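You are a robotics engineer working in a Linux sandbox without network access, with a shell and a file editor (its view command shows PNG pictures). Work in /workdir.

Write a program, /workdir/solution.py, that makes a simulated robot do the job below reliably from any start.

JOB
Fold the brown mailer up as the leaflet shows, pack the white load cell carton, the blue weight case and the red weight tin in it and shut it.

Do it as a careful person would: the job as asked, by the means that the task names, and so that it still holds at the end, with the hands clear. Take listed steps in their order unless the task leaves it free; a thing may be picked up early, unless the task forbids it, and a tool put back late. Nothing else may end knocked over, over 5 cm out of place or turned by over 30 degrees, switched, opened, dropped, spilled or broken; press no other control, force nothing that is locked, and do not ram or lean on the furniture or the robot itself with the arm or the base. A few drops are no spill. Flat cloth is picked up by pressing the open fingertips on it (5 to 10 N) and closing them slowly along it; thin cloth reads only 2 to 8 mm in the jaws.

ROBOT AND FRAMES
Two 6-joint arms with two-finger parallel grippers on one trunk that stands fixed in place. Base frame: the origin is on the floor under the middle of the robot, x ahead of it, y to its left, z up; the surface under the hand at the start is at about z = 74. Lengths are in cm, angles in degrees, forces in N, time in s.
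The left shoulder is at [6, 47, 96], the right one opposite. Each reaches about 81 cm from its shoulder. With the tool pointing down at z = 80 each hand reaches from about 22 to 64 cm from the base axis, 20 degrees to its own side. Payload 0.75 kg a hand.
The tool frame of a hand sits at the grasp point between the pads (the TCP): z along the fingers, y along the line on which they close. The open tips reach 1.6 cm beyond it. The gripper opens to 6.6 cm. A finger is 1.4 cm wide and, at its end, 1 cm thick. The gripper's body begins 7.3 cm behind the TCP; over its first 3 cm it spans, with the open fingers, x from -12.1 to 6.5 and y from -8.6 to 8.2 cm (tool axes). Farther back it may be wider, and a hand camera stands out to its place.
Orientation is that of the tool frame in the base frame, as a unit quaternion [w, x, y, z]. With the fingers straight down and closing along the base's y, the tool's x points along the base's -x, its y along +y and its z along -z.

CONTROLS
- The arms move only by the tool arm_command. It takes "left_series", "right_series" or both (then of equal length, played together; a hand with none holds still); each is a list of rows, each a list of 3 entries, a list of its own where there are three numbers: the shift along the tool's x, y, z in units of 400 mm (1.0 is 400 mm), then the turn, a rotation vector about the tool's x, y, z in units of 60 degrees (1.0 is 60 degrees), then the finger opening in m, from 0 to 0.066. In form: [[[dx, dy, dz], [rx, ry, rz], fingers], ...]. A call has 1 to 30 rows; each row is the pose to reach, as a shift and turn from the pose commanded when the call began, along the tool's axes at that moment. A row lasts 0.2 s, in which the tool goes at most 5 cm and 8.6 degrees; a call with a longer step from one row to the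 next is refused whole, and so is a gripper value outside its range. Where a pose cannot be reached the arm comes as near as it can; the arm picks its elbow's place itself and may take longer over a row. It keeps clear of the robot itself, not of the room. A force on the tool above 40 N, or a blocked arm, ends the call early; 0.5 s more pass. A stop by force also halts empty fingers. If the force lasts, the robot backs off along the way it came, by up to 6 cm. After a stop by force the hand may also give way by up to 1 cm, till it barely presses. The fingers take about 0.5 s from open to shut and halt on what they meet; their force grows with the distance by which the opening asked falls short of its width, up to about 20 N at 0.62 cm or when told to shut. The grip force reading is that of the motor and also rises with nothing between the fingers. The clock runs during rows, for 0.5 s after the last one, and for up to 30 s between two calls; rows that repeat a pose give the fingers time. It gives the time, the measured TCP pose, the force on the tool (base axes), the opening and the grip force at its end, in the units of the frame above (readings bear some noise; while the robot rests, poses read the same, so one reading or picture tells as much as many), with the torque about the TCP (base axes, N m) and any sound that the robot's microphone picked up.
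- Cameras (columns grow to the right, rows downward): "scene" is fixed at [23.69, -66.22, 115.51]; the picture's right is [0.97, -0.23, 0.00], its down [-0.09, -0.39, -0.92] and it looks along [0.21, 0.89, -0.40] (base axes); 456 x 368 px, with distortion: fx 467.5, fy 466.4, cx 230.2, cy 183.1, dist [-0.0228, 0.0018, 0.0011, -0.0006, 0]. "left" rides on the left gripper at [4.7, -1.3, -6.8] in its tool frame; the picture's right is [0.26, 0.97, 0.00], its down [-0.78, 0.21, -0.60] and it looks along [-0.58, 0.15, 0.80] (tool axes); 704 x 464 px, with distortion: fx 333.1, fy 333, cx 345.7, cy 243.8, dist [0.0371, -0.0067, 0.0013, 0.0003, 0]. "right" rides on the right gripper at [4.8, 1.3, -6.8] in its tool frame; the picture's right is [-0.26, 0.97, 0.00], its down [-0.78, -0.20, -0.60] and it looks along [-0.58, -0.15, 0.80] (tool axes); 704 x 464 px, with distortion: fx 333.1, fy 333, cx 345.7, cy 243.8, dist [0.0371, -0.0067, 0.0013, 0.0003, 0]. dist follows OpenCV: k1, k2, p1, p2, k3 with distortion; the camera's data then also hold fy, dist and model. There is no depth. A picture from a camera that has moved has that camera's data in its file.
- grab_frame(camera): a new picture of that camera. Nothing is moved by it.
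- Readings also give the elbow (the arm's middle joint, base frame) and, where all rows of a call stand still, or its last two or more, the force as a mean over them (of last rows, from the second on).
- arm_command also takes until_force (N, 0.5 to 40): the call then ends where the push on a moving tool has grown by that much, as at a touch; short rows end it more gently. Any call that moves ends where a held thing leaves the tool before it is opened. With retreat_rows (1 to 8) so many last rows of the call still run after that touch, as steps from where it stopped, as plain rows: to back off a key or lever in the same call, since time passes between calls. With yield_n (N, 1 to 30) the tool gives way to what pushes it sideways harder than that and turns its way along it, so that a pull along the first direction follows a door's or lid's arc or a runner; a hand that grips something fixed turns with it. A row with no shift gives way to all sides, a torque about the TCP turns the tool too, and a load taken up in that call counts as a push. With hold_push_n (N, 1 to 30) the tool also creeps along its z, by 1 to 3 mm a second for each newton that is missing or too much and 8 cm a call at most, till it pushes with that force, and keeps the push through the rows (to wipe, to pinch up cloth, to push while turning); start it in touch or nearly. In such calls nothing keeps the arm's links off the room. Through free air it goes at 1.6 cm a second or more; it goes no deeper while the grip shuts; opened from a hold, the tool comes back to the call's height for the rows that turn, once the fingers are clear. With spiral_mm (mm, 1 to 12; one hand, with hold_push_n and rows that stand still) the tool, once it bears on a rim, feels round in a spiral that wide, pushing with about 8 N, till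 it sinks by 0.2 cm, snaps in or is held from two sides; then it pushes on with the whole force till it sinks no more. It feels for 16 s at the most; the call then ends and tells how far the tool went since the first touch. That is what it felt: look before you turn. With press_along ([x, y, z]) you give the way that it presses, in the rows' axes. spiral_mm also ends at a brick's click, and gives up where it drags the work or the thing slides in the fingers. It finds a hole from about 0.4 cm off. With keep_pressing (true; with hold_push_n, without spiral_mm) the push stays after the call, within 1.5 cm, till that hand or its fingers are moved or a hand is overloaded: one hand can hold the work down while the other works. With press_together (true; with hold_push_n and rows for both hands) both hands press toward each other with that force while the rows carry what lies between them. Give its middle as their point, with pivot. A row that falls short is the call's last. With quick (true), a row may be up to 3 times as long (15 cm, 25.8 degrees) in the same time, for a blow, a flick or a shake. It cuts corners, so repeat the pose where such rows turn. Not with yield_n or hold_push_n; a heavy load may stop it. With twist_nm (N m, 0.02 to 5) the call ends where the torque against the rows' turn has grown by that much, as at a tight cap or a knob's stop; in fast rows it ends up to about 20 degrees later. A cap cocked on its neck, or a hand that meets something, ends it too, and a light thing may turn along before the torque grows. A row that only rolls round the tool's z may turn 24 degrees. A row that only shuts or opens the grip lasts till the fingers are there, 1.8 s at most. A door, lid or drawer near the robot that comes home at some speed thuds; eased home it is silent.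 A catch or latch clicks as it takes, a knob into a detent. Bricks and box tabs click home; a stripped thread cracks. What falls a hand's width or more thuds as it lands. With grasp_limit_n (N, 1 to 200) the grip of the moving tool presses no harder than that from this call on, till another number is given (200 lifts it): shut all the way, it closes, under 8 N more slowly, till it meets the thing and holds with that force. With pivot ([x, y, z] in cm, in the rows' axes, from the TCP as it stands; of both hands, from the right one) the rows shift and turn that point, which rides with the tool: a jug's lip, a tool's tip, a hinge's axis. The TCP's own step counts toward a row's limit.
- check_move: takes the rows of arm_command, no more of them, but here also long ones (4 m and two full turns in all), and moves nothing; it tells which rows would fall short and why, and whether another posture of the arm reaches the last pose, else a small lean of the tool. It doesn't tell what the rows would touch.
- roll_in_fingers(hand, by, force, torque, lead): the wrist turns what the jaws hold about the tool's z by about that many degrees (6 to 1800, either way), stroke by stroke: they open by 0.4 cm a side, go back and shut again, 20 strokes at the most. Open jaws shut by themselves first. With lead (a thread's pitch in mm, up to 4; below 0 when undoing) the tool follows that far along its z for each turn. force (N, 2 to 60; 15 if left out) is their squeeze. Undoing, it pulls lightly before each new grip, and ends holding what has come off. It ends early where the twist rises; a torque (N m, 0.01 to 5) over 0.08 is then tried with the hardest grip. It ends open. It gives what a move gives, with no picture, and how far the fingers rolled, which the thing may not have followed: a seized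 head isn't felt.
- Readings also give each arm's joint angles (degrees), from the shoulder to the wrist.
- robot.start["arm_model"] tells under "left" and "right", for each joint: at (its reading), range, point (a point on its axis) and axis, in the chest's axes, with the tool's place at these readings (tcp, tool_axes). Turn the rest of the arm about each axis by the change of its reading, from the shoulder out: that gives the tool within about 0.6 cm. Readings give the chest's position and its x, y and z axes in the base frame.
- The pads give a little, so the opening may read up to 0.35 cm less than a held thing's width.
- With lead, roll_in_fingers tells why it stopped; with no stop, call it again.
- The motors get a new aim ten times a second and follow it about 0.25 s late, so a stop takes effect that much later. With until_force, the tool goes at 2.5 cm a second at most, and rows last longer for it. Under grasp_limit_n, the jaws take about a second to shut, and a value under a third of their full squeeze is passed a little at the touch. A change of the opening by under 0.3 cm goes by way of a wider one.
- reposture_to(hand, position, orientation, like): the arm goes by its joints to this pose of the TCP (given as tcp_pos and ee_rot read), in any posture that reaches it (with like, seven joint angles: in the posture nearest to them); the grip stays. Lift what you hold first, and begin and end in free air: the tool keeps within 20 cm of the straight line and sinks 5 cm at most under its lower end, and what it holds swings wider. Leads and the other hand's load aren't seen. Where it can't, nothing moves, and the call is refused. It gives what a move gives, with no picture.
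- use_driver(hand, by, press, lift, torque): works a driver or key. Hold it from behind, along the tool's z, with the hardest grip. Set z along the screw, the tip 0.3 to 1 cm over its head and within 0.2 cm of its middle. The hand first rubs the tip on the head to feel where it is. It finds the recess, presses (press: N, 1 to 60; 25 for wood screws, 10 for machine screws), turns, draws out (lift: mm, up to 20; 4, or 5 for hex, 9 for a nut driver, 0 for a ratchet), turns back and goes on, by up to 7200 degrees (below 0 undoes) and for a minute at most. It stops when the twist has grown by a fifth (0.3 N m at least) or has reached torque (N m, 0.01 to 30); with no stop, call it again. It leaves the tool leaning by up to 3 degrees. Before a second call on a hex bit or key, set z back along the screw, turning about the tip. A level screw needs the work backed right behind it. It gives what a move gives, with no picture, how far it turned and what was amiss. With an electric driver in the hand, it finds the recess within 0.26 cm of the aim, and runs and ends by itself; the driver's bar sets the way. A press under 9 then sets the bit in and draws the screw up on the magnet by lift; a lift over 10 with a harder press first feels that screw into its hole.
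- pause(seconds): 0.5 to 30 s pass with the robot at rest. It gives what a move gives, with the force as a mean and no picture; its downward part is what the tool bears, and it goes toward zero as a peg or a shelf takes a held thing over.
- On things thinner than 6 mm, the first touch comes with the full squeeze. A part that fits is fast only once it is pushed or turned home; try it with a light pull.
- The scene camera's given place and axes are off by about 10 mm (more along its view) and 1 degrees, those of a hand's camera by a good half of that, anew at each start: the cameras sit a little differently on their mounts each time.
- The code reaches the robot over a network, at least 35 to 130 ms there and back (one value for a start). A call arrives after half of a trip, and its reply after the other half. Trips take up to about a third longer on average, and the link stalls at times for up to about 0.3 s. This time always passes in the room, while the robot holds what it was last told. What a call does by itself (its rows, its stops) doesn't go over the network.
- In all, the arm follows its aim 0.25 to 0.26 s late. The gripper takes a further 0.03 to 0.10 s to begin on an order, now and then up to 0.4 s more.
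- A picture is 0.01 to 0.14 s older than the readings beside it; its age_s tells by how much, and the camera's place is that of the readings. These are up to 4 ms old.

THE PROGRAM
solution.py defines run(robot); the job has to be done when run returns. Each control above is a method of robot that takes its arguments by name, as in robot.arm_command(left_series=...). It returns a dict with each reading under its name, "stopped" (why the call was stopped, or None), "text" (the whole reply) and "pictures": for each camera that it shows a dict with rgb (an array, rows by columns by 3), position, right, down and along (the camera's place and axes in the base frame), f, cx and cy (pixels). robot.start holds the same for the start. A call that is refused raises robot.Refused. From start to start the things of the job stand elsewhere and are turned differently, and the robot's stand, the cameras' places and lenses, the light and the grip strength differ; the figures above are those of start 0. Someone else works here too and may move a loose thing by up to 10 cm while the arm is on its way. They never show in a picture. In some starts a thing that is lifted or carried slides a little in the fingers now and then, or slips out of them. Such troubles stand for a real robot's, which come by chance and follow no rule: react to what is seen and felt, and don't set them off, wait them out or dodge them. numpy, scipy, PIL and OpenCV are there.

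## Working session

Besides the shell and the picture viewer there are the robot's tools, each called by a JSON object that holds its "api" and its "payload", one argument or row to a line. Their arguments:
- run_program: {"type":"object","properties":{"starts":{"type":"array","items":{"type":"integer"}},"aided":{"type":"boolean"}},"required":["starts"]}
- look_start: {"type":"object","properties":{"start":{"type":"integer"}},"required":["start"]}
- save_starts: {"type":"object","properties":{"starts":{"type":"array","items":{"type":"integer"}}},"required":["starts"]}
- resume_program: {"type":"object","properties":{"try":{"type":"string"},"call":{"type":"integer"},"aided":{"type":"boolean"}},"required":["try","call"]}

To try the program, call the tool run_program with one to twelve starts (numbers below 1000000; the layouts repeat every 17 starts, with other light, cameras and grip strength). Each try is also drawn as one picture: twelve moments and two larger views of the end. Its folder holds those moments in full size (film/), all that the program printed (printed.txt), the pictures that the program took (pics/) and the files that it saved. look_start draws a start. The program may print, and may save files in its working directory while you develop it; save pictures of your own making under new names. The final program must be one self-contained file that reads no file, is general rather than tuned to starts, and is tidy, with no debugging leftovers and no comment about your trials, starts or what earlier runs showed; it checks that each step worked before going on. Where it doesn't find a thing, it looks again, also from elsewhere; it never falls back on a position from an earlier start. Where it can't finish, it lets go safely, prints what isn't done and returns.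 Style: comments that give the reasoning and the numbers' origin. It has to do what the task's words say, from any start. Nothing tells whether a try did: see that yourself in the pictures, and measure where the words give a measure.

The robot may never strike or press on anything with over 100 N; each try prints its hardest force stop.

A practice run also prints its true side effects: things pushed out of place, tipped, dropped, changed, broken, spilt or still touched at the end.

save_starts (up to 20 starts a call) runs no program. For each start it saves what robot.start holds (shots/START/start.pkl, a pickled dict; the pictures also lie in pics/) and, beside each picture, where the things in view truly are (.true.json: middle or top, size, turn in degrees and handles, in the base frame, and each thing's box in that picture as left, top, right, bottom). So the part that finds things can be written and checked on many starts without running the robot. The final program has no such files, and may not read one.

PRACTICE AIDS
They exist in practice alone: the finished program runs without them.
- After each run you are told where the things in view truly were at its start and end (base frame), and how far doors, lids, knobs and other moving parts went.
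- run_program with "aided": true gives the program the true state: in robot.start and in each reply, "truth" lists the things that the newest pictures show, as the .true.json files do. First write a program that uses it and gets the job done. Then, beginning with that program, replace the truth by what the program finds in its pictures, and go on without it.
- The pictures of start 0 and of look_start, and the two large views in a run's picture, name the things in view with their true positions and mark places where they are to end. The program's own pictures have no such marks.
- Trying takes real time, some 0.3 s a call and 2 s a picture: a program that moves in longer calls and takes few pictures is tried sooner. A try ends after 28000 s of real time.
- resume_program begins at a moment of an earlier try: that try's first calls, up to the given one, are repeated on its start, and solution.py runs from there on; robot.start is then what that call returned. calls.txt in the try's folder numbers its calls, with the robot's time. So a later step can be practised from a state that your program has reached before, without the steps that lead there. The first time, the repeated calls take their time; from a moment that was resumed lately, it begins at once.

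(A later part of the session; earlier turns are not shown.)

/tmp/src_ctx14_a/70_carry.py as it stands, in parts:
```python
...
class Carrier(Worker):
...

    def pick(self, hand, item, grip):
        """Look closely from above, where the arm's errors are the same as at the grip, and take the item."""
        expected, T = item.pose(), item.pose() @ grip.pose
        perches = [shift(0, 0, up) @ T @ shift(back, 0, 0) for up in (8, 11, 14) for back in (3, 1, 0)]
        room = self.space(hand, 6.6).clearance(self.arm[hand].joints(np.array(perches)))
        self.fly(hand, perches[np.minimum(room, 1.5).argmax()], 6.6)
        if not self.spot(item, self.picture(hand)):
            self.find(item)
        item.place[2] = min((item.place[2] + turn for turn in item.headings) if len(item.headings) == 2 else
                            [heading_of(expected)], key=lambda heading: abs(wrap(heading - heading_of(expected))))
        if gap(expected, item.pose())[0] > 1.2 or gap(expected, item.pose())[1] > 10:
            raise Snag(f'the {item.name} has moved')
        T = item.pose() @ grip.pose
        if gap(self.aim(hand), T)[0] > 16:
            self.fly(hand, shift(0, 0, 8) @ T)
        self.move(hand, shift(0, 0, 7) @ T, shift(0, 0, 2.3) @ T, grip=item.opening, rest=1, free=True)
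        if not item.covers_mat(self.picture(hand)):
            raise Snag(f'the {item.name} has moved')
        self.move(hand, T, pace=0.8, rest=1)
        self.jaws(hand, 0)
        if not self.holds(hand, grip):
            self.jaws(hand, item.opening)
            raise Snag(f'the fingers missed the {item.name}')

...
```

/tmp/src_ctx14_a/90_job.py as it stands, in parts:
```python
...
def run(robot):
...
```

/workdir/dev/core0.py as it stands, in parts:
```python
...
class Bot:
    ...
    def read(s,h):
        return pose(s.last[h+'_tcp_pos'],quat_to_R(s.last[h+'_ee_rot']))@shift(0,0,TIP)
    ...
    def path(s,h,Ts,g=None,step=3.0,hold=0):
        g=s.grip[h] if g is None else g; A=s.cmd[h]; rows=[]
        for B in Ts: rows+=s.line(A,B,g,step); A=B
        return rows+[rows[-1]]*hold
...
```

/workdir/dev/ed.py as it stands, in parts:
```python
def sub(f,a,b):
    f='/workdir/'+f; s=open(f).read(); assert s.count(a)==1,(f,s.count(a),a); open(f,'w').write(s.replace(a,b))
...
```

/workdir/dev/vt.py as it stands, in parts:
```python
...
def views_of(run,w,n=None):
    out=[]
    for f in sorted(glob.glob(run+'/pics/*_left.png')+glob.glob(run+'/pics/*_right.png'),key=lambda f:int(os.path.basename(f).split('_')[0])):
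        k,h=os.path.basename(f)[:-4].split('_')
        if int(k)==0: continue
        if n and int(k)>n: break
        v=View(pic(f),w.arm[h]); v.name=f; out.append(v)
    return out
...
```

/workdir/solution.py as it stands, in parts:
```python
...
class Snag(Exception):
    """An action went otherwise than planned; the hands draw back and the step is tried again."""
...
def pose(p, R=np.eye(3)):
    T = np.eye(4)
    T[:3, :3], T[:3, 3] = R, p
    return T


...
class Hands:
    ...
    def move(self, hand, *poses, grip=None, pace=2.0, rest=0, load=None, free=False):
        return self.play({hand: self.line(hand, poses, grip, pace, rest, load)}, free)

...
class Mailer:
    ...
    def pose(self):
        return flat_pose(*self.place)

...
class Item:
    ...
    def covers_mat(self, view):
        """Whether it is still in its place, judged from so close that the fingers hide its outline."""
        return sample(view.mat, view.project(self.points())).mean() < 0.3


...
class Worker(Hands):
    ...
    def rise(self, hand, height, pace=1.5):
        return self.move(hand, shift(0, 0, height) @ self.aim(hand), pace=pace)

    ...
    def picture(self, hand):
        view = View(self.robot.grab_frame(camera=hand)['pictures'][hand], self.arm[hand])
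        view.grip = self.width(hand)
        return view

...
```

View /tmp/a.png

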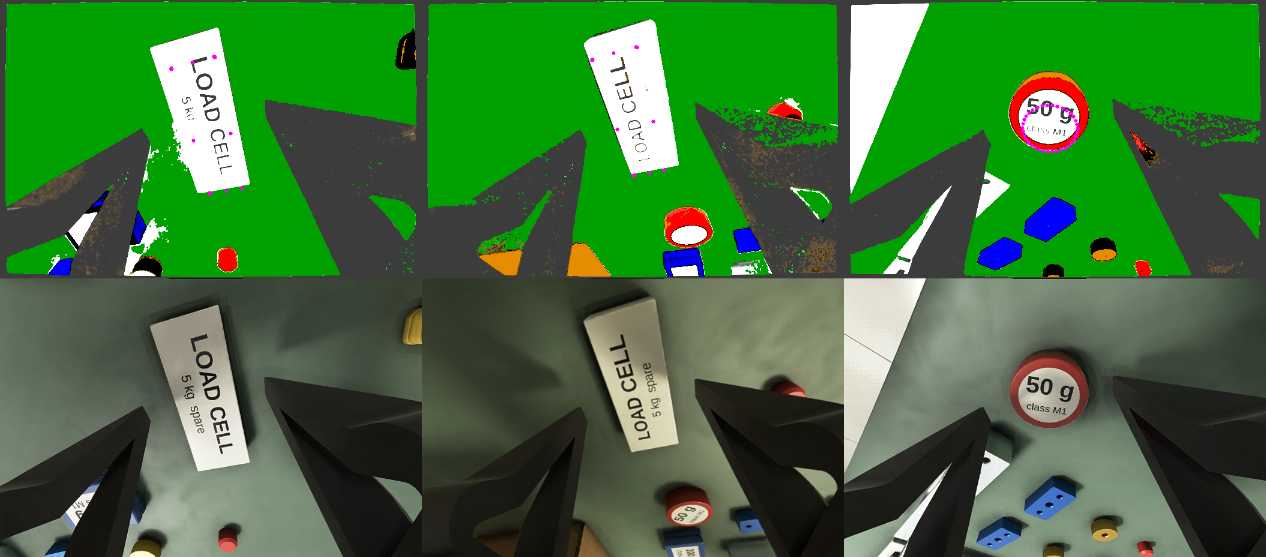

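```bash
cd /workdir; python - <<'E'
exec(open('/workdir/dev/ed.py').read())
sub('src/70_carry.py','''    def pick(self, hand, item, grip):
        """Look closely from above, where the arm's errors are the same as at the grip, and take the item."""
''','''    def hover(self, hand, item, grip):
        """Look closely from above, where the arm's errors are the same as at the grip, and stop just over the item."""
''')
sub('src/70_carry.py','''        if not item.covers_mat(self.picture(hand)):
            raise Snag(f'the {item.name} has moved')
        self.move(hand, T, pace=0.8, rest=1)
''','''
    def pick(self, hand, item, grip):
        self.hover(hand, item, grip)
        if not item.covers_mat(self.picture(hand)):  # it may have been moved while the hand came down
            self.rise(hand, 6)
            self.hover(hand, item, grip)
        self.move(hand, item.pose() @ grip.pose, pace=0.8, rest=1)
''')
E
cat src/[0-9]*.py > solution.py; cat src/90_job.py
```

```text
# ---------------------------------------------------------------------------------------------- the job

class Job(Closer):
    """The steps in the leaflet's order, each tried until the pictures show that it worked."""

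    @property
    def seen(self):
        """Whether the mailer has been looked at since it was last worked on."""
        return self.outcomes == [{}]

    def pursue(self, aim, done, action, check, tries=4):
        """Act and check until done() holds; after a snag the hands draw back first."""
        for _ in range(tries):
            if done():
                return
            for part in (action, check):
                try:
                    part()
                except Snag as snag:
                    print(f'While trying to {aim}: {snag}.')
                    self.draw_back()
        if not done():
            raise GiveUp(f'could not {aim}')

    def fold(self, aim, limits, action, *also):
        """Pursue a step that is done when the creases have been seen at these angles at least."""
        self.pursue(aim, lambda: self.seen and all(self.mailer.angles[name] >= least for name, least in limits.items()),
                    lambda: self.seen and action(), lambda: self.look(*also))

    def draw_back(self):
        """Let go of the card and leave it the way the fingers point, which is the way they came."""
        for hand in sorted(HANDS, key=lambda hand: bool(self.held) and self.held.hand == hand):
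            for _ in range(3):
                try:
                    if self.space(hand).clearance(self.arm[hand].q)[0] < 2:
                        self.jaws(hand, self.width(hand) + 1.2 * (self.width(hand) > 0.08))
                        self.move(hand, shift(0, 0, 3) @ self.aim(hand) @ shift(0, 0, -4), pace=1)
                except Snag:
                    self.arm[hand].bias *= 0
        self.held = None

    def give_up(self):
        self.draw_back()
        for hand in HANDS:
            try:
                self.stand_by(hand)
            except Snag:
                self.draw_back()

    def lies_at(self, place, distance, angle):
        return np.less(gap(self.mailer.pose, flat_pose(*place)), (distance, angle)).all()

    def swept(self):
        """Points of the table that the blank and the fingers will pass over."""
        now, swing = self.mailer.place, wrap(-self.mailer.place[2])
        pivot = apply(flat_pose(*WORK), BLANK_CENTRE)
        turning = [np.r_[(pivot - turn(EZ * heading) @ BLANK_CENTRE)[:2], heading]
                   for heading in now[2] + np.linspace(0, swing, 14)]
        rim = np.vstack([PANEL_POINTS[name] for name in PANELS])[::3]
        standing = rim[rim[:, 0] < 11.5]  # the lid is in the air by the time the blank is at FOLD
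        fingers = cover(np.array([(-2.5, -23), (2.5, -23), (2.5, 23), (-2.5, 23)]), [0])
        return np.vstack([apply(flat_pose(*place), rim) for place in [now, *steps(now, turning[0], 12), *turning]]
                         + [apply(flat_pose(*place), standing) for place in steps(WORK, FOLD, 3)]
                         + [apply(flat_pose(*FOLD), fingers), apply(flat_pose(*PACK), rim[abs(rim).max(1) < 12])])

    def make_room(self):
        """Move the items that are in the blank's way, or will be out of reach once the lid stands in the air."""
        def aside(item):
            return (item.place is not None and barred.query(item.points()[:, :2])[0].min() > 1
                    and (item in moved or self.packing_room(item, item.pose()[None])[0] > 0.3))

        def park(item):
            self.park(item, swept)
            moved.append(item)

        swept, moved = self.swept(), []
        barred = cKDTree(swept[:, :2])
        for item in self.items:
            self.pursue(f'find the {item.name}', lambda: item.place is not None, lambda: None, lambda: self.find(item), 2)
        self.stand_by(*HANDS)
        for item in self.items:
            self.pursue(f'move the {item.name} aside', lambda: aside(item),
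                        lambda: item.place is not None and park(item), lambda: self.find(item), 5)

    def place_blank(self):
        self.pursue('slide the blank into place', lambda: self.lies_at(WORK, 1, 3.5), lambda: self.tow(WORK), self.look, 12)

    def back_wall(self):
        def action():
            if self.mailer.angles['back'] < 25:
                self.place_blank()
                self.fold('lift the wing', {'left wing': 28}, self.lift_wing, 'left wing')
            self.raise_back()
        self.fold('raise the back wall', {'back': 72}, action, 'back', 'lid')

    def front_wall(self):
        self.fold('raise the front wall', {'front': 72}, self.raise_front, 'front')

    def ears(self):
        for name in EAR_PUSHES:
            self.fold(f'fold in the {name}', {name: 65}, lambda: self.fold_ear(name))

    def sides(self):
        for hand in ('right', 'left'):
            self.fold(f'lock the {hand} wall', {f'{hand} outer': 75, f'{hand} inner': 70}, lambda: self.roll_side(hand))
            self.mailer.angles.update(LOCKED_WALL[hand])
            if self.heard.count('click') < 2:
                self.press_ridge(hand)
            self.slack.update(dict.fromkeys(LOCKED_WALL[hand], 0.5))

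    def place_box(self, place=PACK):
        self.pursue('move the box', lambda: self.lies_at(place, 1.4, 5), lambda: self.drag(place), lambda: self.look('lid'))

    def pack_all(self):
        for item in self.items:
            def check():
                self.find(item)
                self.look()
            self.pursue(f'pack the {item.name}', lambda: self.packed(item),
                        lambda: item.place is not None and self.pack(item), check, 7)

    def lid_flaps(self):
        self.place_box()
        self.look('lid', 'tuck')
        self.fold('crease the tuck flap', {'tuck': 60}, self.crease_tuck, 'tuck', 'lid', 'right wing')
        self.fold('crease the right wing', {'right wing': 60}, lambda: self.crease_wing('right'), 'lid', *WINGS)
        self.fold('crease the left wing', {'left wing': 60}, lambda: self.crease_wing('left'), 'lid', 'left wing')

    def wings(self):
        self.fold('stand the lid up', {'lid': -12}, self.raise_lid, 'lid', *WINGS)
        self.place_box(SHUT)
        self.fold('get the wings into the box', {'lid': 36}, self.lower_wings, 'lid', 'tuck')

    def close(self):
        """The last degrees of the lid hide between the walls, so they are felt; that it stays down is seen."""
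        def action():
            felt[:] = [self.press_lid() if self.mailer.angles['lid'] > 74 else self.shut()]

        felt = [False]
        self.pursue('shut the lid', lambda: felt[0] and self.seen and self.mailer.angles['lid'] > 79,
                    lambda: self.seen and action(), lambda: self.look('lid'), 7)
        self.stand_by(*HANDS)

    def begin(self):
        self.pursue('find the flat blank', lambda: len(self.sightings) > 7, self.survey, lambda: None, 3)

    def regauge(self):
        """Calibrate again on the blank where it now lies, since that is where the fine work is done."""
        before = len(self.sightings)
        self.pursue('calibrate the arms', lambda: len(self.sightings) > before + 3, lambda: self.gauge(4), lambda: None, 3)


def run(robot):
    job = Job(robot)
    stages = [('find the blank', job.begin), ('clear the table', job.make_room), ('place the blank', job.place_blank),
              ('calibrate', job.regauge), ('raise the back wall', job.back_wall), ('raise the front wall', job.front_wall),
              ('fold the ears in', job.ears), ('lock the side walls', job.sides), ('move the box', job.place_box),
              ('pack the three things', job.pack_all), ("crease the lid's flaps", job.lid_flaps),
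              ('get the wings in', job.wings), ('shut the lid', job.close)]
    for k, (_, stage) in enumerate(stages):
        try:
            stage()
        except (GiveUp, Snag) as reason:
            job.give_up()
            print(f'Stopped: {reason}. Not done: {", ".join(name for name, _ in stages[k:])}.')
            return
    print('The mailer is folded, packed and shut.')
```

```bash
cd /workdir; cat > dev/ends.py <<'E'
import sys,cv2,numpy as np
"ends.py out run...: the two large end views of each run, cropped round the box"
ims=[]
for r in sys.argv[2:]:
    im=cv2.imread(f'/workdir/runs/{r}/film.png'); h=im.shape[0]
    im=im[h-480:].copy(); cv2.putText(im,r,(10,30),0,1,(0,0,255),2); ims.append(im)
cv2.imwrite(sys.argv[1],np.vstack(ims))
E
python dev/ends.py /tmp/a.png 070_start109 070_start110
```

```text
(no output)
```

View /workdir/runs/070_start109/film.png

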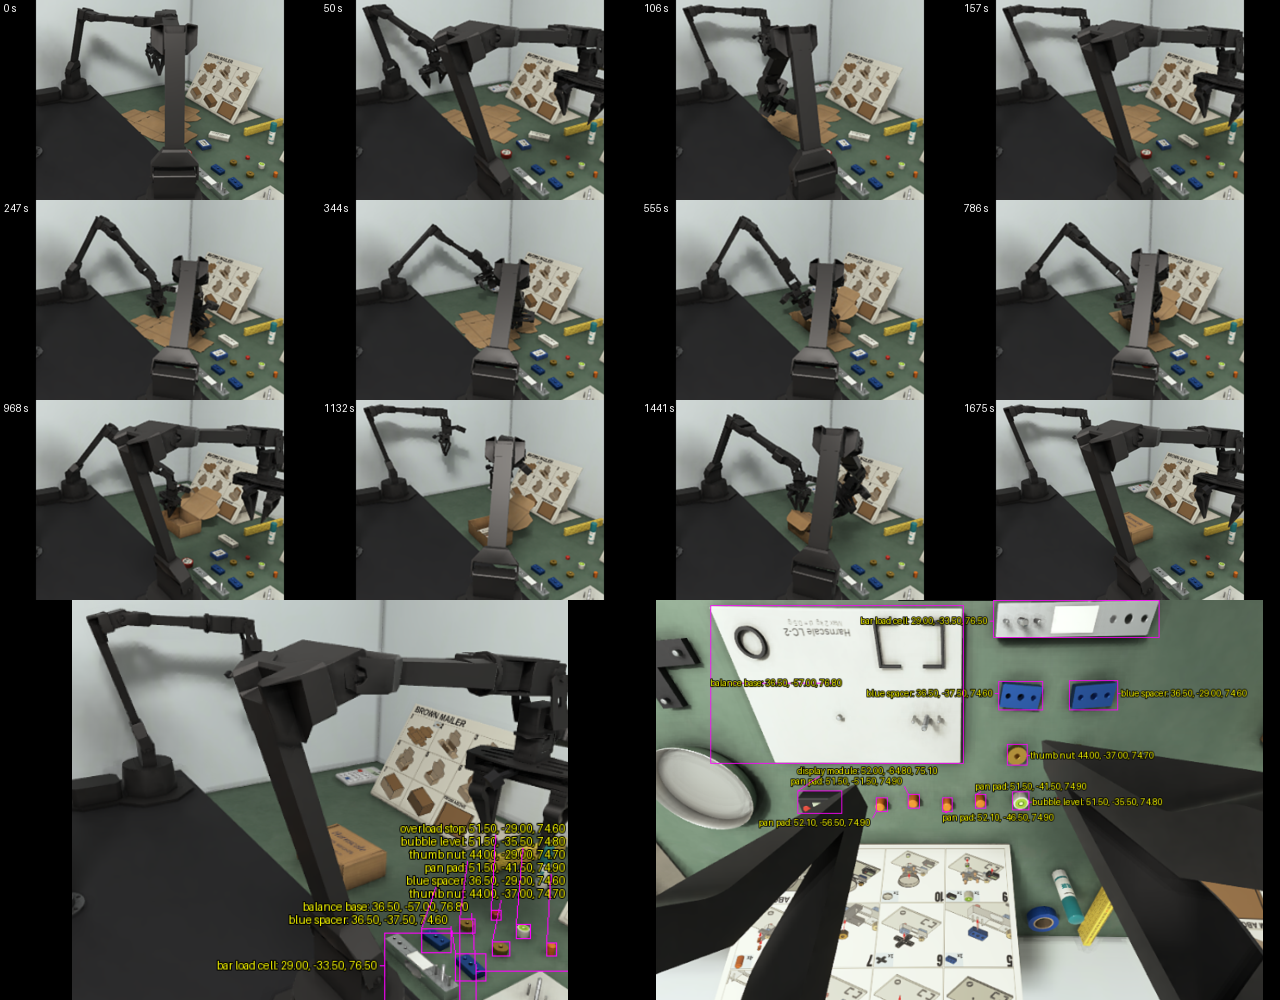

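```bash
cd /workdir; cat > dev/ends.py <<'E'
import sys,cv2,numpy as np,glob,os
"ends.py out batch [n]: the last n hand pictures of each run of a batch"
n=int(sys.argv[3]) if len(sys.argv)>3 else 2
ims=[]
for r in sorted(glob.glob(f'/workdir/runs/{sys.argv[2]}_start*'),key=lambda r:int(r.split('start')[1])):
    fs=sorted(glob.glob(r+'/pics/*_left.png')+glob.glob(r+'/pics/*_right.png'),key=lambda f:int(os.path.basename(f).split('_')[0]))[-n:]
    for f in fs:
        im=cv2.resize(cv2.imread(f)[:400,90:630],None,fx=.6,fy=.6,interpolation=cv2.INTER_AREA); cv2.putText(im,r.split('start')[1],(5,20),0,.6,(0,0,255),2); ims.append(im)
while len(ims)%4: ims.append(ims[0]*0)
cv2.imwrite(sys.argv[1],np.vstack([np.hstack(ims[i:i+4]) for i in range(0,len(ims),4)]))
E
python dev/ends.py /tmp/a.png 070
```

```text
(no output)
```

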